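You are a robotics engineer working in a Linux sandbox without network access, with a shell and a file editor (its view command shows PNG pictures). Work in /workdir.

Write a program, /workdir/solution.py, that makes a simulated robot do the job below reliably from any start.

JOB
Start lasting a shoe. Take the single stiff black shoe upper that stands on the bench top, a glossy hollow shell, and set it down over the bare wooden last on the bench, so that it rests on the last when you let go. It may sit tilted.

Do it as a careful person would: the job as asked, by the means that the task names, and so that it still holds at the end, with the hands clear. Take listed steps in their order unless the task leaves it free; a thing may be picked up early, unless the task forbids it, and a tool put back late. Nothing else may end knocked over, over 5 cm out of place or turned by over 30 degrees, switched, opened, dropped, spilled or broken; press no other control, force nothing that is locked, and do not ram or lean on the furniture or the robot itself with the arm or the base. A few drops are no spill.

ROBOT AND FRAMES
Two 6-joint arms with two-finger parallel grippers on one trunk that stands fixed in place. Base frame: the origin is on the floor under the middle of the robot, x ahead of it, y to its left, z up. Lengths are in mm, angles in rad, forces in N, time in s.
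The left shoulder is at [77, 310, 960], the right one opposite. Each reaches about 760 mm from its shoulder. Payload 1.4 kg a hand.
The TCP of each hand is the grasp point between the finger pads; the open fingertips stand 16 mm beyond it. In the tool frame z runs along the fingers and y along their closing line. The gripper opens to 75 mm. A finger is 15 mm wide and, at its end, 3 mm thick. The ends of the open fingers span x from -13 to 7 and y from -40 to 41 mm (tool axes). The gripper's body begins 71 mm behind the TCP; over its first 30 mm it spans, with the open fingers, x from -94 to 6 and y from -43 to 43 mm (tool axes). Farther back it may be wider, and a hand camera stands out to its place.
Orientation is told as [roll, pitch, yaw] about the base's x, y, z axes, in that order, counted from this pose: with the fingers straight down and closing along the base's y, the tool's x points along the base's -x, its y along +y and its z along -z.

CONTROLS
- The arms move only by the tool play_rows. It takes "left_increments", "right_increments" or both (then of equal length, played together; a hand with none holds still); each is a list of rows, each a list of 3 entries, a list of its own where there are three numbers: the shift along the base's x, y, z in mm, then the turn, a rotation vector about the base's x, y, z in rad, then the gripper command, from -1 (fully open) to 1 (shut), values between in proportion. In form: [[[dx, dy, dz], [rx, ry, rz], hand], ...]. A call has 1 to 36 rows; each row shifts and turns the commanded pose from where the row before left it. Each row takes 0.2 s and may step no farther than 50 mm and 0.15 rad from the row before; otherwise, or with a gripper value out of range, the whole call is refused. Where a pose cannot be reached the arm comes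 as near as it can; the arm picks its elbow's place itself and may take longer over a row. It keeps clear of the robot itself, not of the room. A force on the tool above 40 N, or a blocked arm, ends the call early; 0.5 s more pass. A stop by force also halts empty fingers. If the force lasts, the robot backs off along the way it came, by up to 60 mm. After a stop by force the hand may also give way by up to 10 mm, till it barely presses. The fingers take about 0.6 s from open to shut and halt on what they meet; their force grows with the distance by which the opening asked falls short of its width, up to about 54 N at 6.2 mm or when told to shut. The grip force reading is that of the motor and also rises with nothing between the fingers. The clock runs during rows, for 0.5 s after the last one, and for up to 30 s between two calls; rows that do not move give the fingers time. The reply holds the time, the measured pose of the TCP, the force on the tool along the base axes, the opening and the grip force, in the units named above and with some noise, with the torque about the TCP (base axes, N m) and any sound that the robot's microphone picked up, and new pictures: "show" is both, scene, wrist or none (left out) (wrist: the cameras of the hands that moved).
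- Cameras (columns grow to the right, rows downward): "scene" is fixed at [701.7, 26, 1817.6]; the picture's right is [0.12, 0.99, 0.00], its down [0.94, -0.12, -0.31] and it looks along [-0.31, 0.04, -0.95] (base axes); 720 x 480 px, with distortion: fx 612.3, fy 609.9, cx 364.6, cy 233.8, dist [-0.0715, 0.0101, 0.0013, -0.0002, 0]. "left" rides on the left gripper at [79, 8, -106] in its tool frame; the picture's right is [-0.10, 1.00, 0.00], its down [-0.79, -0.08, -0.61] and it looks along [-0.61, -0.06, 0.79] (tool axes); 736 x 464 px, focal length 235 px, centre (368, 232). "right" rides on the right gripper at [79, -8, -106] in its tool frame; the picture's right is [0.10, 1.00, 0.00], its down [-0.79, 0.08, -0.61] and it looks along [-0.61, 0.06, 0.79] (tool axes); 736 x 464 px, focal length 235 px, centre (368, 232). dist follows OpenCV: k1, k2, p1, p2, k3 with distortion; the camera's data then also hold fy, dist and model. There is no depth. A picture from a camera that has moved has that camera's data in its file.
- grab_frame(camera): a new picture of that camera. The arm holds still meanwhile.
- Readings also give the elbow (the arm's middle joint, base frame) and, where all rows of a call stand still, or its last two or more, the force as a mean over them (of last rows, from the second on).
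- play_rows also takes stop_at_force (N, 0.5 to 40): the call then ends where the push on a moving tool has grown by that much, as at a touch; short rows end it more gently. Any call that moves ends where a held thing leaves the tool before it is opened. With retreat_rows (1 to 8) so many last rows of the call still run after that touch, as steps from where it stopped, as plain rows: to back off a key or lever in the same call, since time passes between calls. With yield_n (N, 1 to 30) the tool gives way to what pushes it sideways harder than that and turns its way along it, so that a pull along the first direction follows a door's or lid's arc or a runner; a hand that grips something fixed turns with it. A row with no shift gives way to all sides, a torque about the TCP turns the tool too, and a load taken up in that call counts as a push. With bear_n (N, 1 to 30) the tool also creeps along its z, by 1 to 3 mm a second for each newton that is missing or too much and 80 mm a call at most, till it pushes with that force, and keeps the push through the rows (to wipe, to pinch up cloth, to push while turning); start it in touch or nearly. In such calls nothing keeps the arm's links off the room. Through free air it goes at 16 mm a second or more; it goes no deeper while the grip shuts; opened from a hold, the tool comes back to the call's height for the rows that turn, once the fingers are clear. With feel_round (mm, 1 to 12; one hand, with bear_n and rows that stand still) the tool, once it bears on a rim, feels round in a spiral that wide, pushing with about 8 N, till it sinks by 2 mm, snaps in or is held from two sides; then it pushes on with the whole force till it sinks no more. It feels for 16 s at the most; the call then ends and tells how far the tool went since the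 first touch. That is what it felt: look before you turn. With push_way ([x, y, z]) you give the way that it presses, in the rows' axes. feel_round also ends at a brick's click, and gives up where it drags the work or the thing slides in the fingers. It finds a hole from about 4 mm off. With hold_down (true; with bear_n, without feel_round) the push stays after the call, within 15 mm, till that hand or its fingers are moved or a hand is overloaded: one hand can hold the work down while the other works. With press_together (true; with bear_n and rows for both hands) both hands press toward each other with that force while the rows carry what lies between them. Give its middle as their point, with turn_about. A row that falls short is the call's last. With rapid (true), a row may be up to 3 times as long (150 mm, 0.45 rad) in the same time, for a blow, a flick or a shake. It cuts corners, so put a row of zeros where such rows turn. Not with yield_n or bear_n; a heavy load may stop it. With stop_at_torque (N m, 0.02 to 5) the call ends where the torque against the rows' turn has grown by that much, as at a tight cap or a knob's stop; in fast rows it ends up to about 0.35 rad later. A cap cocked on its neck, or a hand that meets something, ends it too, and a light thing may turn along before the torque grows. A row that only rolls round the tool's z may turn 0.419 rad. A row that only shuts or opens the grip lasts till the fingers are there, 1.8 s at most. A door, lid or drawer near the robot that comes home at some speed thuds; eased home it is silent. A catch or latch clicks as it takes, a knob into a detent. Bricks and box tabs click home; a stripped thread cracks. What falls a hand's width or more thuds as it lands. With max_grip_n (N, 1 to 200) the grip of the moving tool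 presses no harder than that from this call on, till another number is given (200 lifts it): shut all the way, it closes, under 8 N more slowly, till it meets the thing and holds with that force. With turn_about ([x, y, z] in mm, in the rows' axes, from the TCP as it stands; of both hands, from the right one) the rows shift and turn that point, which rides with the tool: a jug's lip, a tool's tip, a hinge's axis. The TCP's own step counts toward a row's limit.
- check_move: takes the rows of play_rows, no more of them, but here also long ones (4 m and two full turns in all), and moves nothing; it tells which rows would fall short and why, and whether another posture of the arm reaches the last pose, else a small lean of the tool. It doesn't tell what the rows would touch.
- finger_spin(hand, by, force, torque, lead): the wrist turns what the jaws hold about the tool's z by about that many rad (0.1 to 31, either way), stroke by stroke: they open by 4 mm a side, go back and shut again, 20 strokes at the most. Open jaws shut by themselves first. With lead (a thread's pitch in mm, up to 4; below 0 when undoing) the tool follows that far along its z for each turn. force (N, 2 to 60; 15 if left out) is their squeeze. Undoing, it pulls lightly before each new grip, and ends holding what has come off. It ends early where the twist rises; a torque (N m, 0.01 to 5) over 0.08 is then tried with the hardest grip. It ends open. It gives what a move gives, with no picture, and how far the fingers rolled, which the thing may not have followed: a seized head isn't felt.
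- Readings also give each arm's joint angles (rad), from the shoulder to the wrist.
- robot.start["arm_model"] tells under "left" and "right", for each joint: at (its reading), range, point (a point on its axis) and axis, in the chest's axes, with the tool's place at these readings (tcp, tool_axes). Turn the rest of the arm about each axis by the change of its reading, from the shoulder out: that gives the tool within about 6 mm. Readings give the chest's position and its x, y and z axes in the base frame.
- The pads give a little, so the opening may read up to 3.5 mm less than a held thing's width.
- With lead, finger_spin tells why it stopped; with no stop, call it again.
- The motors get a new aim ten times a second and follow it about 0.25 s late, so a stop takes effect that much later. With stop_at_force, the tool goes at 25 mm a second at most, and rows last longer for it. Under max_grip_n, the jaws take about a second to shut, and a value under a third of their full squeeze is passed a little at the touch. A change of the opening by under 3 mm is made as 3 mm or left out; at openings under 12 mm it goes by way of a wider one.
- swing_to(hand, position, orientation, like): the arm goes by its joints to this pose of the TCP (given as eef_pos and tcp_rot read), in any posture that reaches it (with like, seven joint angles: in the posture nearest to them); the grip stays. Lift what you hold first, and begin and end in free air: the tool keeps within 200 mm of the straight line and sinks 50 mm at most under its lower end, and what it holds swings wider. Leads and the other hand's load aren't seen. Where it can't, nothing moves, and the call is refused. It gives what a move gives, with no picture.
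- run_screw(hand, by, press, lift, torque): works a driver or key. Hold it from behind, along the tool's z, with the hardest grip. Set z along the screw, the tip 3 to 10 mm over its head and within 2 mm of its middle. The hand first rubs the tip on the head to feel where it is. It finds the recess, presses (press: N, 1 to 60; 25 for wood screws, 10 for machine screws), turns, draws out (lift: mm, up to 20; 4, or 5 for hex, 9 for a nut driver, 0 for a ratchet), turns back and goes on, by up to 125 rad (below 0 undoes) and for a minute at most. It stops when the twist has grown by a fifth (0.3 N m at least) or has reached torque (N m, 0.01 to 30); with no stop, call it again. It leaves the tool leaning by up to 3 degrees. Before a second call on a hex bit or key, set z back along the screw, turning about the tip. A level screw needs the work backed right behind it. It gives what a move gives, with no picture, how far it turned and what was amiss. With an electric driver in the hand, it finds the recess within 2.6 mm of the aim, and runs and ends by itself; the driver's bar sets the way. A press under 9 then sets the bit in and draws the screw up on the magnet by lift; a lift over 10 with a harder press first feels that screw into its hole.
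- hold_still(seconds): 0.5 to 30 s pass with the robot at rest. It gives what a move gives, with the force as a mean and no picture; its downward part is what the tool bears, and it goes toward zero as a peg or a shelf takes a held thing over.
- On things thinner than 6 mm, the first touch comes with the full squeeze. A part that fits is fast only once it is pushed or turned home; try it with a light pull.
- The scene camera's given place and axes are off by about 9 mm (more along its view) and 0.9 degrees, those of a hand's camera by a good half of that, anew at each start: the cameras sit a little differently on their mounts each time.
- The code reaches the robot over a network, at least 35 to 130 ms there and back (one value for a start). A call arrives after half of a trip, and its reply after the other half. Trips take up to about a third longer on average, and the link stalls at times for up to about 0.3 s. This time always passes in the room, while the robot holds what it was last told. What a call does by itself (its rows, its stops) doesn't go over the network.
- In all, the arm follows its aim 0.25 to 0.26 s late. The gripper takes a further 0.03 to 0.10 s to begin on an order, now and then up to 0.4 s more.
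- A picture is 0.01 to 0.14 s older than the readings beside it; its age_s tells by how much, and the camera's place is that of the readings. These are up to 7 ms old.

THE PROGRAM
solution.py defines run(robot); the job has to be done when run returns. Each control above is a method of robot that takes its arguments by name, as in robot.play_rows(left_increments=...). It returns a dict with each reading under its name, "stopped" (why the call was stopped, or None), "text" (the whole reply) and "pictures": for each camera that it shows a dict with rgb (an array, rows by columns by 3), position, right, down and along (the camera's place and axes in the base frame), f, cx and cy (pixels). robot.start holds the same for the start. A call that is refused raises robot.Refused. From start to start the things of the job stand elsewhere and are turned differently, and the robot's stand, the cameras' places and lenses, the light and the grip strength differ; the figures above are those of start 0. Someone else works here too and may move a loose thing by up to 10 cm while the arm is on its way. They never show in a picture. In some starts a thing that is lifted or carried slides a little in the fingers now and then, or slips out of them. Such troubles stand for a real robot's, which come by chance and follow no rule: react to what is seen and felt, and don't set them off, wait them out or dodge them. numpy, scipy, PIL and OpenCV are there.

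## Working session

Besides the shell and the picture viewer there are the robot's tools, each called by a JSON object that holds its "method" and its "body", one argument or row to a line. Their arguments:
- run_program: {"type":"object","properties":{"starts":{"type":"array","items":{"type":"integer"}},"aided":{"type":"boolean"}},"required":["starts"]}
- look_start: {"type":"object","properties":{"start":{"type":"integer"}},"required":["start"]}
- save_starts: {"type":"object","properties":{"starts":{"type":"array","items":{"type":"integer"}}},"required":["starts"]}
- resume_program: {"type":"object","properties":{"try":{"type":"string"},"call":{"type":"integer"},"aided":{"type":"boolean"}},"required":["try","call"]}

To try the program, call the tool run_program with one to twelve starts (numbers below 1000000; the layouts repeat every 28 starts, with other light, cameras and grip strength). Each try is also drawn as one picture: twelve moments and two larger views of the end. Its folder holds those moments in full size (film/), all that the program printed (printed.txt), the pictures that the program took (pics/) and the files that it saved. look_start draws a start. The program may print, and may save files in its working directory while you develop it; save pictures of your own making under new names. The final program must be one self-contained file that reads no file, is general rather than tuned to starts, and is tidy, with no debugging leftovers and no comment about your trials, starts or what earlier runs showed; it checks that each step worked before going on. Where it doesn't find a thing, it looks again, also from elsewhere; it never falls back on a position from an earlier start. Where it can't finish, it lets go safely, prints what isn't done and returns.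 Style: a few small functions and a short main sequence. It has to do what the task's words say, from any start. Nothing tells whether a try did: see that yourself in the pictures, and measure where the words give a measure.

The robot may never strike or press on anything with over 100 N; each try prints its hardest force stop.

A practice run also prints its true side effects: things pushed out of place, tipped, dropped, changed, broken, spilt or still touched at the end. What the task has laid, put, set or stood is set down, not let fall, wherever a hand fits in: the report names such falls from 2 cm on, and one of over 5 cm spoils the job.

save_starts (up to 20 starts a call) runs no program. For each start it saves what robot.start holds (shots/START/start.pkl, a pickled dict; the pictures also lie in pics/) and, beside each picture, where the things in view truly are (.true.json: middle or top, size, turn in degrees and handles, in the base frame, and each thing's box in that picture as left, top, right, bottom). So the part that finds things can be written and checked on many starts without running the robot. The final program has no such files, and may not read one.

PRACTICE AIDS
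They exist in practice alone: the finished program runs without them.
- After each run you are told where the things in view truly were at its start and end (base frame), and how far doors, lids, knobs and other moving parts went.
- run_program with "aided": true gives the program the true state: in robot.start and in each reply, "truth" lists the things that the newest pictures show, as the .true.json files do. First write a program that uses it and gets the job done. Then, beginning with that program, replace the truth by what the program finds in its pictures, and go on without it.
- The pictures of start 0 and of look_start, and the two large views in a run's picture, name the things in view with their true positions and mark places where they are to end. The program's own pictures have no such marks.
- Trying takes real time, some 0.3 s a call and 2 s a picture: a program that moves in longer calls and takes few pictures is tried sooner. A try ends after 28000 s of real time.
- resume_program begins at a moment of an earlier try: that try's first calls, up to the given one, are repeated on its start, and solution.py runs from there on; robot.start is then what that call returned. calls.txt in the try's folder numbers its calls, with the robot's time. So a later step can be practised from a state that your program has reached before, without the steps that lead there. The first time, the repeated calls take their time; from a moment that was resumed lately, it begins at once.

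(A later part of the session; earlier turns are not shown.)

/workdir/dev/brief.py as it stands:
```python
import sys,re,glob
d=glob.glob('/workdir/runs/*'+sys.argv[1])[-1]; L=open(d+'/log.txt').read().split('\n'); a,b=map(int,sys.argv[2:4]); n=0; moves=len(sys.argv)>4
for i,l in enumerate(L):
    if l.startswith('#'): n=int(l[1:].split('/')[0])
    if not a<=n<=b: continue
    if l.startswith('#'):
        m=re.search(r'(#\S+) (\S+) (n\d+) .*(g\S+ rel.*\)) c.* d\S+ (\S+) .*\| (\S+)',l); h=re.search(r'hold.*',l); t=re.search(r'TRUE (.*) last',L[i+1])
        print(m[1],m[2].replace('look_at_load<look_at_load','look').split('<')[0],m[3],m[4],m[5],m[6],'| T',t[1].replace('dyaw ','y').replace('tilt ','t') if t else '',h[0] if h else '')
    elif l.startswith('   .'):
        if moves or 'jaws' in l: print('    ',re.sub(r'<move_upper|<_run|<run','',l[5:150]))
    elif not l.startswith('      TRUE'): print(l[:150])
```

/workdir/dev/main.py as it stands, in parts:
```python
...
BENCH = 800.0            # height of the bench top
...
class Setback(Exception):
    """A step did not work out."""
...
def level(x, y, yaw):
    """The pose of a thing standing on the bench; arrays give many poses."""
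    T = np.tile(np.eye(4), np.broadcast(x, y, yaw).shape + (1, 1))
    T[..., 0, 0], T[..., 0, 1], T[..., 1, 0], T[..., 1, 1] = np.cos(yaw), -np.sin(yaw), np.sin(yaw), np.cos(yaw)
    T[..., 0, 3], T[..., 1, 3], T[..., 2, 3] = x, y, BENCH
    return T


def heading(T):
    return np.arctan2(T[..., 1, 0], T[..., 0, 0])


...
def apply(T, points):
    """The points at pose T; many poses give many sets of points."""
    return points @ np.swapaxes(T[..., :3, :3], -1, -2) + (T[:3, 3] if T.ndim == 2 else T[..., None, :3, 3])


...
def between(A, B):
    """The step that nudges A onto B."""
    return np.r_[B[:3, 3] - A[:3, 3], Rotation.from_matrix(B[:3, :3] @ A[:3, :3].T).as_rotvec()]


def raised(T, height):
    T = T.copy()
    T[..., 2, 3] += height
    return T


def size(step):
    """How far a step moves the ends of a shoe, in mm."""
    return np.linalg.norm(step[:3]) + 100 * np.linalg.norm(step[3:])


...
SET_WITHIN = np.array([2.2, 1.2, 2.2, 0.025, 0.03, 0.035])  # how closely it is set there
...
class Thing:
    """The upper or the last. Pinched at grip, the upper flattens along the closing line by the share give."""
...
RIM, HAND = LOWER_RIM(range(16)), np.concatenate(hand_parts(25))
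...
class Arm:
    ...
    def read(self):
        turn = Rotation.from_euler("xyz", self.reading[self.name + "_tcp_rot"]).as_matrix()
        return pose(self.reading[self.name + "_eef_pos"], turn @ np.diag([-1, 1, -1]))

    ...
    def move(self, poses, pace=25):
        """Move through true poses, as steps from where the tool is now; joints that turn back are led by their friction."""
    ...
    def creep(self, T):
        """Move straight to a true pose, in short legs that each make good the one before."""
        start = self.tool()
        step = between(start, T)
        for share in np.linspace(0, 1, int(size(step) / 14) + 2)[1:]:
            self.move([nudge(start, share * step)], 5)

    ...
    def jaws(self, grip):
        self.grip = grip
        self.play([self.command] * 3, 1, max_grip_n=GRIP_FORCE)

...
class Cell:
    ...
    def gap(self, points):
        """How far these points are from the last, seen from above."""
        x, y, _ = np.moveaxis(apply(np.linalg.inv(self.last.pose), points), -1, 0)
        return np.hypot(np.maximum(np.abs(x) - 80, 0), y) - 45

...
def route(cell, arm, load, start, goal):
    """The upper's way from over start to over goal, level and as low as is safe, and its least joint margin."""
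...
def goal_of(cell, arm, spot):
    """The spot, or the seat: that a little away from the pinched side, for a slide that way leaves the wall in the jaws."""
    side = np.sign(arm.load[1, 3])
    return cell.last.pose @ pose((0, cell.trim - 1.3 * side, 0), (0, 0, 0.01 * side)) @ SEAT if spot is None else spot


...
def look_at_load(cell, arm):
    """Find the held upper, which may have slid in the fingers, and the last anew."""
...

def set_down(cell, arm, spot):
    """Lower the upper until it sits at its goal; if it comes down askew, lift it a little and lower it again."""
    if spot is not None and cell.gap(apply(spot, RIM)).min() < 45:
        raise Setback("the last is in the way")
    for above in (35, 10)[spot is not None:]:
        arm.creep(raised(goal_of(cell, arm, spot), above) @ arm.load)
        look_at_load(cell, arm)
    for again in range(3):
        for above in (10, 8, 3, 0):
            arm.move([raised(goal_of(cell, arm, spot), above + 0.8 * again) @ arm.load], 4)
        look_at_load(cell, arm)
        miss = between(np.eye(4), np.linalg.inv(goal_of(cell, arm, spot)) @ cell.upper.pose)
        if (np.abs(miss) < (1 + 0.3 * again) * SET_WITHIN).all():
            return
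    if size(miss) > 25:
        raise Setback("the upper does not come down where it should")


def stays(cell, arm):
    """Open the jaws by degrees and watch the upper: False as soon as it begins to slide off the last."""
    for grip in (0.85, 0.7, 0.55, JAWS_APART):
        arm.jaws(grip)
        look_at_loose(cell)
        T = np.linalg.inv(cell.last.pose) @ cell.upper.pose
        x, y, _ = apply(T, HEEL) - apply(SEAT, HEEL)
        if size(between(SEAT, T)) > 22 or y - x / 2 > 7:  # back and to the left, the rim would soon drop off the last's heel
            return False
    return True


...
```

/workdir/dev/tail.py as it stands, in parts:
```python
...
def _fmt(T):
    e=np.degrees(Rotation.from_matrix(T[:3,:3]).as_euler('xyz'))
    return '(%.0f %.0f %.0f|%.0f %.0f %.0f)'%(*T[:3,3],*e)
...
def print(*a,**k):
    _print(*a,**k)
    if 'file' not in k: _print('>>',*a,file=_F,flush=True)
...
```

```bash
cd /workdir/dev; cat > rep.py <<'EOF'
from heel2 import *
for p in sorted(sum((glob.glob('/workdir/runs/%s*'%a) for a in sys.argv[1:]),[])):
    L=open(p+'/log.txt').read().split('\n')
    print(p.split('/')[-1],' '.join({'REP True':'+','REP False':'-'}.get(l) or ('p'+l.split()[2]+('L' if 'None' in l else '') if l.startswith('PLAN') else '!') for l in L if l.startswith(('REP','PLAN','>> Set')) and l!='PLAN None'))
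EOF
python3 rep.py 031; python3 heel2.py 031 | cut -c1-125
```

```text
031_start169 p66 p25 p3L + + + + +
031_start171 p46 p11L + + + + - ! p12L + + - p15L + + + + +
031_start172 p0L + + + + -
031_start174 p60 p6L + + - + + +
031_start176 p12 p12L + + + + +
031_start179 p25 p4L + + + - - - - - ! p10L + + + + +
031_start181 p6 p1L + + + + +
031_start183 p11 p12L + + + + +
031_start185 p1L + + + + +
031_start187 p10 p12L + + + + +
031_start197 p60 p46 p12L + + + + - - - +
031_start211 p11 p11L + + + - + +
   172 p0  (13  3.3 48|  7 16  1.8)[-103 -3.8 84] (14  3.8 47|  9 16  1.4)[-102 -2.6 84] >4 (14  3.6 46| 10 16  1.2)[-102 -2.
   172 p0  (14  5.7 50|  7 16  2.0)[-103 -1.9 86] (15  9.0 46|  8 16 -0.5)[-102  6.5 84] >4 (15  8.5 46|  8 16 -0.2)[-101  5.
   172 p0  (14  5.0 46|  7 15  1.8)[-102 -2.1 82] (17  5.7 46|  7 16  0.8)[ -99  0.6 84] >4 (17  5.5 45| 14 17  0.5)[ -99  0.
   172 p0  (14  4.8 47|  7 15  1.9)[-102 -2.6 83] (15  7.4 46|  4 16  0.8)[-101  2.5 83] >4 (15  7.0 45|  9 16  0.7)[-101  1.
   172 p0  (16  3.3 47|  6 15  1.8)[-101 -3.8 82] (17  6.3 44| -6 17  0.1)[ -98  3.6 83] >1 
   181 p1  (16  4.3 48|  6 15  2.6)[-101 -4.3 82] (15  4.4 46|  9 16  2.8)[-101 -4.9 83] >4 (15  4.8 46|  9 16  2.7)[-101 -4.
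   181 p1  (15  4.4 47|  6 15  3.0)[-101 -5.1 83] (15  4.8 46|  9 16  3.4)[-101 -5.7 83] >4 (15  4.9 46|  9 16  3.2)[-101 -5.
   181 p1  (14  5.2 46|  6 15  2.6)[-102 -3.6 82] (11  6.3 46|  7 14  2.6)[-106 -2.6 79] >4 (10  5.8 45|  7 14  3.0)[-107 -3.
   181 p1  (16  4.6 46|  6 15  2.2)[-101 -3.4 81] (16  3.6 47|  9 14  3.8)[-101 -7.9 80] >4 (14  2.2 46| 15 16  2.8)[-102 -7.
   181 p1  (13  5.0 46|  6 15  2.6)[-103 -3.8 82] (15  4.3 46|  7 16  3.1)[-101 -5.3 82] >4 (16  4.1 45|  8 16  3.2)[-100 -6.
   185 p1  (15  5.3 48|  7 15  2.3)[-102 -2.9 82] (15  5.9 46|  5 17  2.1)[-101 -1.7 84] >4 (15  6.1 45|  5 17  2.4)[-101 -2.
   185 p1  (14  4.5 44|  6 16  2.5)[-103 -4.1 80] (15  4.7 46|  8 16  2.1)[-101 -3.1 83] >4 (14  4.6 46|  8 17  2.4)[-102 -3.
   185 p1  (15  4.1 48|  6 15  1.8)[-101 -3.0 83] (17  7.4 46|  7 16 -1.0)[ -99  5.9 84] >4 (17  7.0 45| 12 17 -1.1)[ -99  5.
   185 p1  (14  4.9 46|  6 16  2.2)[-103 -3.0 83] (15  5.3 46|  6 16  1.6)[-101 -1.4 84] >4 (15  5.7 46|  6 16  2.0)[-101 -1.
   185 p1  (14  3.3 44|  6 15  2.0)[-103 -4.1 80] (14  3.8 45|  7 15  2.0)[-103 -3.8 80] >4 (14  3.9 45|  7 15  2.4)[-103 -4.
   169 p3  (15  5.1 47|  6 15  1.9)[-102 -2.2 83] (14  4.5 44| 10 17  2.0)[-101 -3.2 83] >4 (15  4.6 45| 11 17  1.6)[-101 -2.
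   169 p3  (14  5.1 47|  7 16  2.0)[-102 -2.4 83] (17  8.1 44|  8 17 -0.9)[ -99  6.3 84] >4 (17  7.5 45|  9 17 -1.0)[ -99  5.
   169 p3  (14  4.1 46|  7 16  2.3)[-102 -4.0 83] (18  6.4 45|  8 17 -1.6)[ -98  6.2 83] >4 (18  6.0 45|  9 17 -1.5)[ -98  5.
   169 p3  (15  4.7 46|  6 15  1.8)[-102 -2.3 82] (14 13.3 42| 12 18  1.9)[-101  5.7 83] >4 (20  5.2 45|  9 17 -1.5)[ -95  4.
   169 p3  (12  4.2 46|  7 16  2.1)[-104 -3.5 83] (13  6.8 47| -2 15 -0.0)[-103  4.0 83] >4 (15  5.2 48| 14 16 -0.9)[-101  3.
   179 p4  (15  4.2 48|  7 15  2.3)[-102 -3.9 83] (16  5.4 45|  6 16  2.2)[-100 -2.6 83] >4 (16  6.2 45|  7 17  2.5)[ -99 -2.
   179 p4  (13  4.6 45|  6 15  2.2)[-103 -3.4 81] (14  4.8 45|  8 16  2.7)[-103 -4.3 81] >4 (14  5.7 46|  9 16  3.0)[-102 -4.
   179 p4  (15  4.0 46|  6 15  2.1)[-102 -3.7 82] (14  5.2 46| 12 16  2.3)[-102 -3.2 83] >4 (15  5.5 45| 14 16  1.9)[-101 -2.
   179 p4  (14  4.8 47|  6 16  1.8)[-102 -2.4 83] (19  6.4 43|  4 17 -0.1)[ -97  3.3 82] >3 (21  4.2 45| 21 17 -0.4)[ -94  0.
   179 p4  (13  6.4 45|  6 16  2.1)[-103 -1.2 82] (16  8.3 45|  3 17  1.4)[ -99  2.3 84] >4 (19  6.6 46| 19 17 -1.5)[ -97  5.
   179 p4  (12  6.3 48|  6 15  1.1)[-104  0.7 84] (11  4.4 50|  4 13 -0.2)[-107  1.5 82] >2 (10  7.5 45| 11 13 -1.9)[-108  7.
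   179 p4  (14  5.3 48|  6 15  1.8)[-103 -1.7 84] (16  2.3 49| 10 15  0.9)[-101 -3.1 84] >3 (16  3.0 48| 20 16  0.8)[-101 -2.
   179 p4  (13  7.6 48|  6 16  1.4)[-103  1.3 86] (12  5.1 49|  5 15 -1.2)[-105  4.2 84] >2 (10  7.2 45|  8 14 -1.7)[-107  7.
   174 p6  (13  4.8 48|  7 16  2.3)[-103 -3.3 85] (14  6.0 47|  9 17  2.2)[-101 -2.1 86] >4 (14  5.8 47|  9 17  2.3)[-101 -2.
   174 p6  (14  5.8 50|  7 15  1.9)[-102 -1.4 85] (13  5.9 48|  9 17  2.3)[-102 -2.5 87] >4 (13  6.0 48| 10 17  2.2)[-102 -2.
   174 p6  (14  3.8 47|  7 15  2.0)[-103 -3.7 83] (17  1.9 47|  7 17  2.5)[ -98 -6.5 87] >2 (17  2.0 47| 17 17  2.3)[ -98 -6.
   174 p6  (13  5.7 51|  8 15  3.1)[-103 -4.2 86] (13  5.5 48|  6 16  2.4)[-103 -2.9 86] >4 (14  6.5 49| 11 16  1.9)[-102 -1.
   174 p6  (13  4.2 50|  7 16  2.3)[-103 -3.8 86] (13  4.3 50|  6 15  2.0)[-103 -3.3 86] >4 (15  5.2 49| 12 17  1.3)[-101 -1.
   179 p10 (13  4.5 47|  7 16  2.6)[-103 -4.3 84] (12  4.0 46| 10 17  2.7)[-103 -5.2 85] >4 (13  3.5 47| 10 17  2.3)[-103 -4.
   179 p10 (13  4.7 49|  7 16  1.8)[-103 -2.5 86] (12  5.9 48|  7 17  2.4)[-103 -2.4 86] >4 (13  6.2 48|  7 17  2.0)[-103 -1.
   179 p10 (11  6.5 50|  7 16  2.2)[-105 -1.3 87] (11  6.5 49|  6 16  1.9)[-105 -0.8 86] >4 (11  6.5 49|  5 16  1.7)[-105 -0.
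   179 p10 (13  5.3 48|  7 16  1.9)[-103 -2.1 85] (15  5.4 48| 11 17  2.3)[-101 -2.8 88] >4 (15  5.1 48| 10 17  1.9)[-100 -2.
   179 p10 (13  5.5 48|  7 16  1.9)[-103 -1.8 85] (14  6.7 49|  8 17  2.4)[-101 -1.7 88] >4 (14  6.5 49|  8 17  2.2)[-101 -1.
   171 p11 (15  5.4 46|  6 15  1.7)[-101 -1.4 82] (16  6.5 46| 10 15  2.0)[-101 -1.3 82] >4 (15  7.0 46| 10 16  1.0)[-101  1.
   171 p11 (13  5.2 47|  6 16  1.7)[-103 -1.7 84] (13  7.2 46|  9 15  1.4)[-103  0.7 82] >4 (13  7.4 46|  8 16  0.5)[-104  2.
   171 p11 (13  4.1 45|  6 15  2.4)[-104 -4.2 81] (13  4.2 46|  9 15  2.2)[-104 -3.9 81] >4 (13  4.2 46|  9 16  1.6)[-104 -2.
   171 p11 (13  3.3 45|  6 15  1.8)[-104 -3.7 81] (13  4.4 45|  7 16  2.1)[-103 -3.4 82] >4 (13  4.5 45|  7 16  1.7)[-103 -2.
   171 p11 (14  5.9 48|  6 15  1.7)[-102 -1.0 84] (17 10.1 43|  2 17  1.5)[ -98  4.0 82] >2 (18 11.2 40|-17 18  0.6)[ -96  8.
   211 p11 (15  4.8 46|  7 15  3.1)[-102 -5.1 81] (16  4.3 46|  7 15  2.8)[-100 -5.0 81] >4 (17  3.8 46|  7 15  1.9)[-100 -3.
   211 p11 (15  5.1 47|  7 15  2.4)[-101 -3.3 82] (17  4.7 47|  7 15  2.2)[-100 -3.2 81] >4 (17  4.7 47|  7 15  1.7)[-100 -2.
   211 p11 (15  5.0 47|  6 15  2.3)[-102 -3.2 82] (15  6.2 46|  6 14  1.3)[-103  0.2 78] >4 (15  6.5 46|  6 13  0.6)[-103  2.
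   211 p11 (14  4.0 47|  6 15  1.5)[-102 -2.4 82] (14  8.7 44|  9 13 -1.2)[-104  7.7 74] >1 
   211 p11 (15  2.3 44|  6 15  1.8)[-102 -4.7 79] (14  2.8 47| 12 14  1.3)[-104 -3.6 79] >4 (14  2.3 46| 16 14 -0.2)[-103 -1.
   211 p11 (14  4.1 46|  6 15  2.2)[-102 -3.8 83] (17  3.9 46| 10 15  1.8)[-100 -3.4 80] >4 (17  3.8 46| 10 15  1.6)[-100 -3.
   171 p12 (16  1.1 45|  7 15  1.4)[-100 -5.3 81] (16  1.8 44| 12 16  1.2)[-100 -4.5 81] >4 (17  1.4 44| 15 16  1.5)[-100 -5.
   171 p12 (14  4.2 46|  6 16  2.4)[-102 -4.2 82] (15  4.1 44|  8 16  2.8)[-102 -5.2 80] >4 (15  4.2 44|  8 15  3.1)[-102 -5.
   171 p12 (14  5.0 46|  6 16  1.6)[-103 -1.6 83] (15  7.5 44| -2 15 -0.0)[-102  4.8 79] >2 (17 12.0 41|-17 15 -1.2)[ -99 12.
   176 p12 (14  3.8 46|  6 15  1.9)[-103 -3.4 82] (15  5.2 45| 10 16  0.5)[-101  0.6 81] >4 (15  4.5 45| 10 16  0.1)[-101  0.
   176 p12 (13  4.1 47|  7 16  2.7)[-103 -4.7 84] (13  4.4 45|  8 15  2.0)[-103 -3.3 80] >4 (14  3.4 45|  7 15  1.5)[-103 -3.
   176 p12 (13  4.7 47|  7 15  1.9)[-103 -2.7 83] (14  5.0 45|  5 15  1.9)[-103 -2.2 80] >4 (14  4.9 44|  5 15  1.6)[-102 -1.
   176 p12 (13  4.4 48|  6 16  2.0)[-103 -3.2 84] (14  4.1 45|  6 15  2.0)[-103 -3.5 81] >4 (14  4.1 45|  6 15  1.7)[-103 -2.
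   176 p12 (16  4.9 46|  6 15  2.1)[-101 -2.8 81] (15  4.9 44|  7 16  2.2)[-101 -3.1 80] >4 (16  4.9 44|  7 16  1.4)[-101 -1.
   183 p12 (15  3.7 47|  6 15  1.8)[-102 -3.3 83] (15  3.6 45|  6 16  1.6)[-102 -3.0 82] >4 (14  3.8 45|  6 16  1.2)[-102 -2.
   183 p12 (14  3.9 45|  6 16  2.0)[-102 -3.6 81] (14  3.8 45|  6 16  1.9)[-102 -3.5 82] >4 (14  3.8 45|  6 16  1.5)[-103 -2.
   183 p12 (14  3.7 46|  7 16  1.8)[-102 -3.5 82] (14  3.4 45|  6 16  1.6)[-103 -3.2 82] >4 (13  3.5 46|  6 16  1.3)[-103 -2.
   183 p12 (15  4.9 47|  6 15  1.5)[-102 -1.6 83] (14  4.3 45|  4 16  1.1)[-102 -1.2 82] >4 (14  4.2 45|  5 16  0.4)[-103  0.
   183 p12 (14  4.6 47|  7 15  1.9)[-103 -2.7 83] (13  3.5 46|  6 16  1.4)[-103 -2.8 82] >4 (13  3.4 46|  5 16  1.0)[-103 -2.
   187 p12 (13  4.4 46|  7 15  2.1)[-103 -3.3 82] (13  4.4 43|  9 17  1.3)[-103 -1.7 81] >4 (14  3.7 43|  9 17  0.5)[-102 -0.
   187 p12 (13  4.2 46|  6 16  2.0)[-103 -3.2 82] (14  4.2 43|  5 16  1.4)[-102 -2.0 80] >4 (14  4.1 43|  5 16  1.1)[-102 -1.
   187 p12 (15  4.4 46|  7 15  1.6)[-102 -2.4 82] (15  3.2 43|  6 16  1.2)[-101 -2.7 81] >4 (15  3.4 43|  6 16  0.8)[-101 -1.
   187 p12 (15  3.3 46|  6 15  1.9)[-102 -4.0 82] (15  3.4 43|  6 16  1.8)[-101 -3.6 81] >4 (15  3.1 43|  6 16  1.6)[-101 -3.
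   187 p12 (15  4.8 46|  6 16  1.6)[-101 -1.8 82] (15  4.0 43|  6 16  1.4)[-101 -2.4 81] >4 (15  4.4 43|  4 16  0.5)[-101  0.
   197 p12 (15  4.5 48|  6 15  1.8)[-102 -2.5 83] (15  5.9 45| 10 16  1.1)[-102  0.1 81] >4 (15  5.4 45| 10 15 -0.0)[-102  1.
   197 p12 (16  4.5 45|  7 15  2.0)[-101 -3.1 80] (16  4.3 45| 11 16  1.6)[-100 -2.8 81] >4 (16  4.3 45| 11 16  1.1)[-100 -1.
   197 p12 (14  4.8 47|  6 15  2.5)[-102 -3.8 83] (15  5.0 46|  7 15  2.6)[-102 -3.8 81] >4 (15  5.1 46|  8 15  2.2)[-102 -2.
   197 p12 (16  4.5 48|  7 15  1.9)[-101 -2.8 84] (16  6.7 47| 15 16  1.6)[-101 -0.5 83] >4 (16  6.7 46| 15 15  1.1)[-101  0.
   197 p12 (13  3.8 47|  7 15  3.0)[-103 -5.7 82] (16  6.9 47| 13 14  4.6)[-101 -6.4 80] >2 (16  6.8 46| -8 16  6.1)[ -99 -8.
   197 p12 (14  3.9 48|  6 16  1.8)[-103 -3.3 84] (12  8.5 46| 15 14 -1.3)[-105  7.2 78] >1 
   197 p12 (16  5.2 46|  6 15  2.0)[-101 -2.3 82] (16  6.6 46| 14 16  1.6)[-100 -0.5 82] >2 (16  5.7 46| 20 16  0.6)[-100  0.
   197 p12 (13  4.6 47|  7 16  1.9)[-103 -2.8 83] (14  4.9 46| 11 16  0.7)[-103 -0.4 82] >4 (14  5.6 46| 15 15  1.6)[-102 -1.
   171 p15 (15  5.2 46|  7 15  0.7)[-102  0.2 81] (17  5.2 46| 11 16  1.0)[-100 -0.6 82] >4 (16  5.2 46| 11 16  1.7)[-100 -2.
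   171 p15 (13  7.6 46|  7 15  1.0)[-104  2.2 81] (14  7.0 46|  8 15  0.8)[-103  1.8 81] >4 (14  6.6 46|  8 16  1.7)[-103 -0.
   171 p15 (13  7.6 46|  7 15  0.8)[-103  2.4 82] (14  7.4 46|  7 16  0.9)[-103  2.0 82] >4 (14  7.3 46|  7 16  1.4)[-103  0.
   171 p15 (14  7.0 46|  6 16  1.1)[-102  1.3 82] (15  7.1 46|  9 16  1.0)[-101  1.5 83] >4 (15  6.4 46|  9 16  1.4)[-101 -0.
   171 p15 (14  7.1 46|  6 15  0.5)[-102  2.6 82] (16  7.5 47|  7 16  0.6)[-101  2.8 83] >4 (16  6.6 46|  6 16  1.0)[-100  1.
```

```bash
cd /workdir/dev; grep -n "REP\|PLAN\|>>" ../runs/031_start171/log.txt | head -30; python3 - <<'EOF'
import re
L=open('/workdir/runs/031_start171/log.txt').read().split('\n'); n=0
for l in L:
    if l.startswith('#'): n=int(l[1:].split('/')[0])
    if l.startswith(('>>','PLAN','REP False')): print(n,l[:80])
EOF
```

```text
7:PLAN left 46 (530 160 800|0 0 -135) near/far 430 740
69:PLAN left 11 None near/far 430 735
122:REP True
152:REP True
182:REP True
212:REP True
248:REP False
251:>> Setback: the upper is not between the fingers
261:PLAN right 12 None near/far 430 735
318:REP True
348:REP True
378:REP False
392:PLAN right 15 None near/far 430 735
448:REP True
478:REP True
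508:REP True
538:REP True
568:REP True
583:>> The upper rests on the last.
1 PLAN left 46 (530 160 800|0 0 -135) near/far 430 740
14 PLAN left 11 None near/far 430 735
59 REP False
59 >> Setback: the upper is not between the fingers
61 PLAN right 12 None near/far 430 735
89 REP False
92 PLAN right 15 None near/far 430 735
140 >> The upper rests on the last.
```

```bash
cd /workdir/dev; python3 brief.py 031_start171 55 62 m | cut -c1-190; echo; python3 brief.py 031_start171 86 93 m | cut -c1-190
```

```text
#55/280 set_down n2 g0.01 rel(15 6 45|6 15 1) 0.90 0.65 | T c[25, 6, 70] y2 t17 hold(6 1 9|-0 2 3)
     281 242.0 move<set_down<settle l 8 [565.9, -83.0, 907.9] F [2.8, -2.1, -3.1] w 1.6 19.0 
     282 243.3 move<set_down<settle l 4 [564.5, -87.2, 913.4] F [7.2, -6.6, -2.1] w 1.6 19.0 
     283 245.3 move<set_down<settle l 7 [566.5, -82.9, 910.4] F [0.6, -1.3, 2.1] w 1.6 18.6 
     284 246.6 move<set_down<settle l 4 [562.9, -86.1, 905.4] F [-4.8, 3.1, 1.7] w 1.6 18.9 
#56/287 set_down n2 g0.01 rel(15 5 49|6 15 2) 0.89 0.70 | T c[25, 5, 73] y3 t17 hold(6 1 9|0 1 3)
     288 249.1 move<set_down<settle l 7 [564.5, -82.9, 907.8] F [-0.2, -0.8, -3.5] w 1.6 19.1 
     289 250.4 move<set_down<settle l 4 [562.7, -88.1, 913.1] F [-0.4, 0.2, -0.6] w 1.6 18.9 
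     290 252.5 move<set_down<settle l 8 [565.5, -85.7, 911.5] F [1.5, -2.1, 1.5] w 1.6 19.0 
     291 253.7 move<set_down<settle l 3 [564.9, -85.5, 905.1] F [-1.3, 1.2, 2.6] w 1.6 18.7 
#57/294 set_down n2 g0.02 rel(14 6 48|6 15 2) 0.91 0.68 | T c[25, 7, 73] y3 t17 hold(4 2 9|0 1 3)
     295 255.2 jaws<stays<settle l 3 [564.7, -85.7, 905.0] F [-0.8, 0.1, 1.1] w 5.4 0.1 
#58/298 stays n2 g0.00 rel(17 10 43|2 17 1) 0.91 0.68 | T c[28, 12, 67] y2 t18 
     299 257.0 jaws<stays<settle l 3 [564.9, -85.5, 904.9] F [-0.5, 0.3, 1.6] w 11.4 0.1 
#59/302 stays n8 g0.00 rel(18 11 40|-17 18 1) 0.77 0.73 | T c[29, 22, 63] y2 t24 
REP False
     303 259.5 jaws<shut<lift l 3 [565.1, -85.8, 905.6] F [-0.4, 0.3, 1.8] w 0.0 1.8 
     304 261.4 move<lift<settle l 7 [565.2, -85.9, 932.7] F [-0.1, -0.3, -3.1] w 0.0 2.1 
>> Setback: the upper is not between the fingers
     305 262.8 jaws<let_go<clear_hands l 3 [565.8, -86.1, 933.9] F [0.4, -1.0, -2.8] w 25.0 0.0 
#60/308 caught n2 g0.00 rel(18 13 43|-25 17 1) 0.86 0.59 | T c[27, 26, 63] y2 t30 
     309 265.5 jaws<shut<let_go l 3 [566.0, -86.0, 934.3] F [1.2, -0.7, -2.2] w 0.0 29.5 
     310 266.9 move<let_go<clear_hands l 4 [567.5, -85.7, 1003.1] F [-5.0, 2.2, -2.9] w 0.0 29.5 
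     311 272.2 swing<survey l 24 [239.7, 250.4, 1106.4] F [2.0, -1.8, 2.5] w 74.6 0.0 
     312 273.1 swing<survey r 1 [238.2, -250.1, 1105.4] F [1.0, -0.5, -1.0] w 75.0 0.1 
#61/315 survey n1 g0.00 rel(18 13 42|-26 16 1) 0.95 0.90 | T c[27, 26, 63] y2 t30 
PLAN right 12 None near/far 430 735
     316 278.6 jaws<pick r 3 [238.1, -250.0, 1105.4] F [-0.1, 0.3, 1.0] w 24.0 0.0 
     317 284.0 swing<pick r 24 [477.4, -95.3, 989.9] F [0.5, 0.8, 1.4] w 24.0 0.0 
     318 285.3 move<pick r 4 [484.0, -92.8, 936.9] F [-5.7, -4.4, -0.2] w 24.0 0.0 
#62/321 pick n2 g0.00 rel(17 14 40|-26 17 2) 0.88 0.69 | T c[27, 26, 63] y2 t30 
     322 287.1 move<pick r 4 [527.8, -111.4, 889.8] F [-4.7, -2.3, 1.2] w 24.0 0.0 

#86/442 set_down n2 g0.04 rel(15 6 43|6 16 2) 0.83 0.56 | T c[28, 4, 67] y3 t19 hold(2 3 6|1 1 1)
     443 418.7 move<set_down<settle r 9 [568.0, -80.5, 901.6] F [0.1, -0.3, -2.5] w 1.6 17.4 
     444 419.8 move<set_down<settle r 3 [568.6, -83.2, 903.4] F [2.5, 3.1, -2.4] w 1.6 17.5 
     445 421.6 move<set_down<settle r 6 [566.8, -80.1, 898.0] F [-1.5, -1.6, 1.2] w 1.6 17.4 
     446 422.7 move<set_down<settle r 3 [568.0, -83.8, 893.8] F [-4.9, -3.3, 0.6] w 1.6 18.0 
#87/449 set_down n2 g0.04 rel(14 5 46|6 16 2) 0.89 0.79 | T c[27, 3, 70] y3 t19 hold(2 3 6|1 1 1)
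     450 424.3 jaws<stays<settle r 3 [568.1, -84.0, 894.0] F [-2.2, -2.6, 1.7] w 5.2 0.4 
#88/453 stays n2 g0.00 rel(15 8 44|-2 15 -0) 0.85 0.78 | T c[27, 9, 67] y1 t17 
     454 426.0 jaws<stays<settle r 3 [568.9, -83.7, 894.4] F [-0.8, -0.3, 2.3] w 11.2 0.3 
#89/457 stays n1 g0.00 rel(17 12 41|-17 15 -1) 0.90 0.80 | T c[29, 22, 63] y2 t25 
REP False
     458 427.8 jaws<let_go r 3 [569.0, -83.6, 894.5] F [-3.7, -1.5, 1.6] w 25.2 0.1 
#90/461 caught n2 g0.00 rel(18 16 41|-9 17 1) 0.90 0.70 | T c[30, 21, 64] y4 t20 
     462 430.0 move<creep<let_go r 6 [564.3, -79.4, 905.5] F [2.2, 2.6, -2.1] w 25.2 0.0 
     463 431.3 move<creep<let_go r 4 [557.4, -77.5, 915.8] F [2.4, 1.5, -1.3] w 25.2 0.1 
#91/466 caught n1 g0.00 rel(18 14 42|-12 16 1) 0.95 0.82 | T c[30, 22, 62] y4 t22 
     467 434.0 jaws<shut<let_go r 3 [555.7, -78.5, 915.4] F [3.1, 2.1, -0.7] w 0.0 25.8 
     468 435.4 move<let_go r 4 [557.3, -76.2, 984.5] F [-1.1, -1.8, -3.0] w 0.0 25.8 
     469 436.1 swing<survey l 1 [238.2, 250.2, 1105.1] F [0.8, 0.1, 0.0] w 74.6 0.0 
     470 441.4 swing<survey r 24 [240.1, -252.7, 1107.8] F [1.5, 0.5, 3.1] w 75.0 0.1 
#92/473 survey n1 g0.00 rel(18 16 41|-11 17 1) 0.88 0.90 | T c[30, 22, 62] y4 t22 
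PLAN right 15 None near/far 430 735
     474 446.8 jaws<pick r 3 [238.4, -253.2, 1107.6] F [-0.7, 1.6, -0.2] w 24.0 0.0 
     475 453.2 swing<pick r 29 [492.3, -97.3, 999.3] F [0.2, 0.3, 2.6] w 24.0 0.1 
     476 454.5 move<pick r 4 [501.9, -100.3, 935.3] F [-1.0, 0.5, 1.5] w 24.0 0.1 
#93/479 pick n1 g0.00 rel(18 15 42|-11 17 2) 0.96 0.84 | T c[30, 22, 62] y4 t22 
     480 456.2 move<pick r 4 [521.6, -52.2, 905.9] F [-4.1, -1.5, 0.3] w 24.0 0.1 
```

```bash
cd /workdir/dev; python3 - <<'EOF'
s=open('main.py').read()
old=s[s.index('def set_down('):s.index('def stays(')]
new='''def set_down(cell, arm, spot):
    """Lower the upper until it sits at its goal; if it comes down askew, lift it a little and lower it again."""
    last = cell.last.pose

    def goal(above):
        if size(between(last, cell.last.pose)) > 30 or spot is not None and cell.gap(apply(spot, RIM)).min() < 45:
            raise Setback("the last is not where it was")
        return raised(goal_of(cell, arm, spot), above)

    for above in (35, 10)[spot is not None:]:
        arm.creep(goal(above) @ arm.load)
        look_at_load(cell, arm)
    for again in range(3):
        for above in (10, 8, 3, 0):
            arm.move([goal(above + 0.8 * again) @ arm.load], 4)
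        look_at_load(cell, arm)
        miss = between(np.eye(4), np.linalg.inv(goal(0)) @ cell.upper.pose)
        if (np.abs(miss) < (1 + 0.3 * again) * SET_WITHIN).all():
            return
    if size(miss) > 25:
        raise Setback("the upper does not come down where it should")


'''
s=s.replace(old,new); open('main.py','w').write(s)
EOF
cat > exp_trouble.py <<'EOF'
# practice only: emulate moved things (by falsifying the belief) and slips (by opening the jaws)
_START=int(os.getcwd().split('start')[-1]); _RNG=np.random.default_rng(_START); _MODE=_START//2800%7; _DONE=[]
def _moved(T,lo,hi,away=None):
    for _ in range(200):
        a=_RNG.uniform(0,2*np.pi); d=_RNG.uniform(lo,hi); x,y=T[0,3]+0.5*d*np.cos(a),T[1,3]+d*np.sin(a)
        if lo<np.hypot(x-T[0,3],y-T[1,3]) and abs(x-T[0,3])<35 and (away is None or np.hypot(x-away[0,3],y-away[1,3])>230): break
    N=level(x,y,heading(T)+_RNG.uniform(-0.4,0.4)); print('TROUBLE',_MODE,_fmt(T),'->',_fmt(N),file=_F,flush=True); _DONE.append(1)
    return N
_plan2=plan
def plan(cell):
    if not _DONE and _MODE==0: cell.upper=Thing('upper',_moved(cell.upper.pose,40,100,cell.last.pose))
    if not _DONE and _MODE==1: cell.upper=Thing('upper',_moved(cell.upper.pose,15,40,cell.last.pose))
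    if not _DONE and _MODE==2: cell.last=Thing('last',_moved(cell.last.pose,30,100,cell.upper.pose))
    return _plan2(cell)
_carry=carry
def carry(cell,arm,spot):
    if _DONE or spot is not None or _MODE<3: return _carry(cell,arm,spot)
    if _MODE==3:
        N=_moved(cell.last.pose,25,100); cell.last=Thing('last',N)
        way,_=route(cell,arm,arm.load,cell.upper.pose,goal_of(cell,arm,None)); way=way.copy(); way[3:,2,3]=np.maximum(way[3:,2,3],BENCH+100)
        arm.move(way@arm.load,18); return
    way,_=route(cell,arm,arm.load,cell.upper.pose,goal_of(cell,arm,None)); k=int(_RNG.integers(2,24)); arm.move(way[:k]@arm.load,18); _DONE.append(1)
    print('TROUBLE',_MODE,k,_fmt(way[k-1]),'last',_fmt(cell.last.pose),file=_F,flush=True); z=[0,0,0]
    if _MODE in (4,5):
        arm.robot.play_rows(**{arm.name+'_increments':[[z,z,-0.2]]*3+[[[0,0,0],z,-0.2]]*3})
        arm.jaws(1); raise Setback('slipped out')
    arm.robot.play_rows(**{arm.name+'_increments':[[z,z,1]]*2+[[[0,0,4],z,1],[[0,0,-4],z,1]]*2},max_grip_n=float(_RNG.uniform(1.5,4)))
    arm.jaws(1); look_at_load(cell,arm); _carry(cell,arm,spot)
EOF
cat main.py tail.py exp_trouble.py > ../solution.py
python3 -c "
for mode,lay in [(0,0),(0,13),(1,5),(1,8),(2,10),(2,3),(3,17),(3,4),(4,0),(5,7),(4,19),(6,5)]: print(2800*(mode+14)+lay,end=', ')"
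```

```text
39200, 39213, 42005, 42008, 44810, 44803, 47617, 47604, 50400, 53207, 50419, 56005, 
```

{"method": "run_program", "body": {
  "starts": [39200,39213,42005,42008,44810,44803,47617,47604,50400,53207,50419,56005],
  "aided": true
}}

```text
start 39200: the program ran to its end; ended at 91 s after 95 calls; force stops 0; side effects: none; picture: runs/032_start39200/film.png
truly, at the start (base frame, mm): stiffened upper middle [503.0, 181.0, 829.0], turned 149.0 degrees; right-foot square-toed flat last middle [458.0, -217.0, 839.0], turned 107.0 degrees
truly, at the end (base frame, mm): stiffened upper middle [447.0, -193.0, 869.0], turned 109.0 degrees; right-foot square-toed flat last middle [458.0, -217.0, 839.0], turned 107.0 degrees
truly, parts that move: bench stove knob turns from 0 (shut) to 150 (open) degrees: 0 at the start, 0 to 0 on the way, 0 at the end; pincer handle turns from 0 (shut) to 42 (open) degrees: 10 at the start, 10 to 10 on the way, 10 at the end
The upper rests on the last.

start 39213: the program ran to its end; ended at 177 s after 167 calls; force stops 0; side effects: none; picture: runs/032_start39213/film.png
truly, at the start (base frame, mm): stiffened upper middle [499.0, 122.0, 829.0], turned -131.0 degrees; right-foot square-toed flat last middle [502.0, -200.0, 839.0], turned -4.0 degrees
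truly, at the end (base frame, mm): stiffened upper middle [524.0, -200.0, 870.0], turned 0.0 degrees; right-foot square-toed flat last middle [502.0, -200.0, 839.0], turned -4.0 degrees
truly, parts that move: bench stove knob turns from 0 (shut) to 150 (open) degrees: 0 at the start, 0 to 0 on the way, 0 at the end; pincer handle turns from 0 (shut) to 42 (open) degrees: 10 at the start, 10 to 10 on the way, 10 at the end
Setback: the upper was not found
The upper rests on the last.

start 42005: the program ran to its end; ended at 93 s after 96 calls; force stops 0; side effects: none; picture: runs/032_start42005/film.png
truly, at the start (base frame, mm): stiffened upper middle [458.0, 269.0, 829.0], turned -176.0 degrees; right-foot square-toed flat last middle [460.0, -139.0, 839.0], turned 73.0 degrees; lasting margin middle [671.0, -2.0, 901.0], its own corners [[740.0, 37.0, 887.0], [622.0, 22.0, 915.0], [622.0, -31.0, 916.0], [740.0, -31.0, 887.0]], 49% lying open; lasting margin middle [671.0, -148.0, 900.0], its own corners [[740.0, -120.0, 887.0], [622.0, -119.0, 914.0], [622.0, -172.0, 914.0], [740.0, -188.0, 887.0]], 44% lying open; bench stove knob middle [650.0, 558.0, 858.0], turned to 0.0 degrees (shut 0.0, open 150.0)
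truly, at the end (base frame, mm): stiffened upper middle [469.0, -117.0, 869.0], turned 75.0 degrees; right-foot square-toed flat last middle [460.0, -139.0, 839.0], turned 73.0 degrees
truly, parts that move: bench stove knob turns from 0 (shut) to 150 (open) degrees: 0 at the start, 0 to 0 on the way, 0 at the end; pincer handle turns from 0 (shut) to 42 (open) degrees: 10 at the start, 10 to 10 on the way, 10 at the end
The upper rests on the last.

start 42008: the program ran to its end; ended at 153 s after 159 calls; force stops 0; side effects: none; picture: runs/032_start42008/film.png
truly, at the start (base frame, mm): stiffened upper middle [514.0, 211.0, 829.0], turned 126.0 degrees; right-foot square-toed flat last middle [508.0, -149.0, 839.0], turned -131.0 degrees
truly, at the end (base frame, mm): stiffened upper middle [494.0, -170.0, 869.0], turned -128.0 degrees; right-foot square-toed flat last middle [508.0, -149.0, 839.0], turned -131.0 degrees
truly, parts that move: bench stove knob turns from 0 (shut) to 150 (open) degrees: 0 at the start, 0 to 0 on the way, 0 at the end; pincer handle turns from 0 (shut) to 42 (open) degrees: 10 at the start, 10 to 10 on the way, 10 at the end; heel tack slides from 0 (shut) to 10 (open) mm: 0 at the start, 0 to 0 on the way, 0 at the end
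The upper rests on the last.

start 44810: the program ran to its end; ended at 151 s after 150 calls; force stops 0; side effects: none; picture: runs/032_start44810/film.png
truly, at the start (base frame, mm): stiffened upper middle [499.0, 238.0, 829.0], turned -120.0 degrees; right-foot square-toed flat last middle [471.0, -174.0, 839.0], turned 129.0 degrees
truly, at the end (base frame, mm): stiffened upper middle [455.0, -156.0, 869.0], turned 130.0 degrees; right-foot square-toed flat last middle [471.0, -174.0, 839.0], turned 129.0 degrees
truly, parts that move: bench stove knob turns from 0 (shut) to 150 (open) degrees: 0 at the start, 0 to 0 on the way, 0 at the end; pincer handle turns from 0 (shut) to 42 (open) degrees: 10 at the start, 10 to 10 on the way, 10 at the end
Setback: the last is not where it was
The upper rests on the last.

start 44803: the program ran to its end; ended at 152 s after 146 calls; force stops 0; side effects: none; picture: runs/032_start44803/film.png
truly, at the start (base frame, mm): stiffened upper middle [530.0, 177.0, 829.0], turned 114.0 degrees; right-foot square-toed flat last middle [546.0, -48.0, 839.0], turned -178.0 degrees
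truly, at the end (base frame, mm): stiffened upper middle [522.0, -50.0, 869.0], turned -176.0 degrees; right-foot square-toed flat last middle [546.0, -48.0, 839.0], turned -178.0 degrees
truly, parts that move: bench stove knob turns from 0 (shut) to 150 (open) degrees: 0 at the start, 0 to 0 on the way, 0 at the end; pincer handle turns from 0 (shut) to 42 (open) degrees: 10 at the start, 10 to 10 on the way, 10 at the end
Setback: the last is not where it was
The upper rests on the last.

start 47617: the program ran to its end; ended at 165 s after 154 calls; force stops 0; side effects: none; picture: runs/032_start47617/film.png
truly, at the start (base frame, mm): stiffened upper middle [465.0, 171.0, 829.0], turned -16.0 degrees; right-foot square-toed flat last middle [447.0, -105.0, 839.0], turned -22.0 degrees; lasting margin middle [671.0, -2.0, 901.0], its own corners [[740.0, 37.0, 887.0], [622.0, 22.0, 915.0], [622.0, -31.0, 916.0], [740.0, -31.0, 887.0]], 49% lying open; lasting margin middle [671.0, -148.0, 900.0], its own corners [[740.0, -120.0, 887.0], [622.0, -119.0, 914.0], [622.0, -172.0, 914.0], [740.0, -188.0, 887.0]], 44% lying open
truly, at the end (base frame, mm): stiffened upper middle [469.0, -113.0, 869.0], turned -19.0 degrees; right-foot square-toed flat last middle [447.0, -105.0, 839.0], turned -22.0 degrees
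truly, parts that move: bench stove knob turns from 0 (shut) to 150 (open) degrees: 0 at the start, 0 to 0 on the way, 0 at the end; pincer handle turns from 0 (shut) to 42 (open) degrees: 10 at the start, 10 to 10 on the way, 10 at the end
Setback: the last is not where it was
The upper rests on the last.

start 47604: the program ran to its end; ended at 250 s after 234 calls; force stops 0; side effects: none; picture: runs/032_start47604/film.png
truly, at the start (base frame, mm): stiffened upper middle [491.0, 91.0, 829.0], turned 12.0 degrees; right-foot square-toed flat last middle [493.0, -157.0, 839.0], turned 35.0 degrees; lasting margin middle [721.0, -198.0, 900.0], its own corners [[790.0, -170.0, 887.0], [672.0, -169.0, 914.0], [672.0, -222.0, 914.0], [790.0, -238.0, 887.0]], 44% lying open
truly, at the end (base frame, mm): stiffened upper middle [513.0, -144.0, 869.0], turned 39.0 degrees; right-foot square-toed flat last middle [493.0, -157.0, 839.0], turned 35.0 degrees
truly, parts that move: pincer handle turns from 0 (shut) to 42 (open) degrees: 10 at the start, 10 to 10 on the way, 10 at the end
Setback: the last is not where it was
The upper rests on the last.

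start 50400: the program ran to its end; ended at 239 s after 107 calls; force stops 0; side effects: none; picture: runs/032_start50400/film.png
truly, at the start (base frame, mm): stiffened upper middle [503.0, 181.0, 829.0], turned 149.0 degrees; right-foot square-toed flat last middle [458.0, -217.0, 839.0], turned 107.0 degrees
truly, at the end (base frame, mm): stiffened upper middle [534.0, -104.0, 839.0], turned 111.0 degrees; right-foot square-toed flat last middle [458.0, -217.0, 839.0], turned 107.0 degrees
truly, parts that move: bench stove knob turns from 0 (shut) to 150 (open) degrees: 0 at the start, 0 to 0 on the way, 0 at the end; pincer handle turns from 0 (shut) to 42 (open) degrees: 10 at the start, 10 to 10 on the way, 10 at the end
Setback: slipped out
Setback: the upper was not found
Setback: the upper was not found
Setback: the upper was not found
Setback: the upper was not found
Setback: the upper was not found
Setback: the upper was not found
Setback: the upper was not found
Setback: the upper was not found
Setback: the upper was not found
Setback: the upper was not found
Setback: the upper was not found
Setback: the upper was not found
Setback: the upper was not found
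Not done: the upper was not seen resting on the last.

start 53207: the program ran to its end; ended at 263 s after 205 calls; force stops 0; side effects: none; picture: runs/032_start53207/film.png
truly, at the start (base frame, mm): stiffened upper middle [557.0, 26.0, 829.0], turned 97.0 degrees; right-foot square-toed flat last middle [528.0, -277.0, 839.0], turned 138.0 degrees
truly, at the end (base frame, mm): stiffened upper middle [506.0, -264.0, 869.0], turned 142.0 degrees; right-foot square-toed flat last middle [528.0, -277.0, 839.0], turned 138.0 degrees
truly, parts that move: pincer handle turns from 0 (shut) to 42 (open) degrees: 10 at the start, 10 to 10 on the way, 10 at the end
Setback: slipped out
The upper rests on the last.

start 50419: the program ran to its end; ended at 132 s after 119 calls; force stops 0; side effects: none; picture: runs/032_start50419/film.png
truly, at the start (base frame, mm): stiffened upper middle [514.0, 255.0, 829.0], turned -170.0 degrees; right-foot square-toed flat last middle [470.0, -165.0, 839.0], turned -101.0 degrees
truly, at the end (base frame, mm): stiffened upper middle [486.0, -136.0, 849.0], turned -114.0 degrees; right-foot square-toed flat last middle [470.0, -165.0, 839.0], turned -101.0 degrees
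truly, parts that move: bench stove knob turns from 0 (shut) to 150 (open) degrees: 0 at the start, 0 to 0 on the way, 0 at the end; heel tack slides from 0 (shut) to 10 (open) mm: 0 at the start, 0 to 0 on the way, 0 at the end; pincer handle turns from 0 (shut) to 42 (open) degrees: 10 at the start, 10 to 10 on the way, 10 at the end
Setback: slipped out
The upper rests on the last.

start 56005: the program ran to its end; ended at 178 s after 160 calls; force stops 0; side effects: none; picture: runs/032_start56005/film.png
truly, at the start (base frame, mm): stiffened upper middle [458.0, 269.0, 829.0], turned -176.0 degrees; right-foot square-toed flat last middle [461.0, -139.0, 839.0], turned 73.0 degrees; lasting margin middle [671.0, -148.0, 900.0], its own corners [[740.0, -120.0, 887.0], [622.0, -119.0, 914.0], [622.0, -172.0, 914.0], [740.0, -187.0, 887.0]], 44% lying open; lasting margin middle [671.0, -2.0, 901.0], its own corners [[740.0, 37.0, 887.0], [622.0, 22.0, 915.0], [622.0, -31.0, 916.0], [740.0, -30.0, 887.0]], 49% lying open; bench stove knob middle [650.0, 558.0, 858.0], turned to 0.0 degrees (shut 0.0, open 150.0)
truly, at the end (base frame, mm): stiffened upper middle [472.0, -112.0, 867.0], turned 72.0 degrees; right-foot square-toed flat last middle [460.0, -139.0, 839.0], turned 73.0 degrees
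truly, parts that move: bench stove knob turns from 0 (shut) to 150 (open) degrees: 0 at the start, 0 to 0 on the way, 0 at the end; pincer handle turns from 0 (shut) to 42 (open) degrees: 10 at the start, 10 to 10 on the way, 10 at the end; heel tack slides from 0 (shut) to 10 (open) mm: 0 at the start, 0 to 0 on the way, 0 at the end
The upper rests on the last.
```

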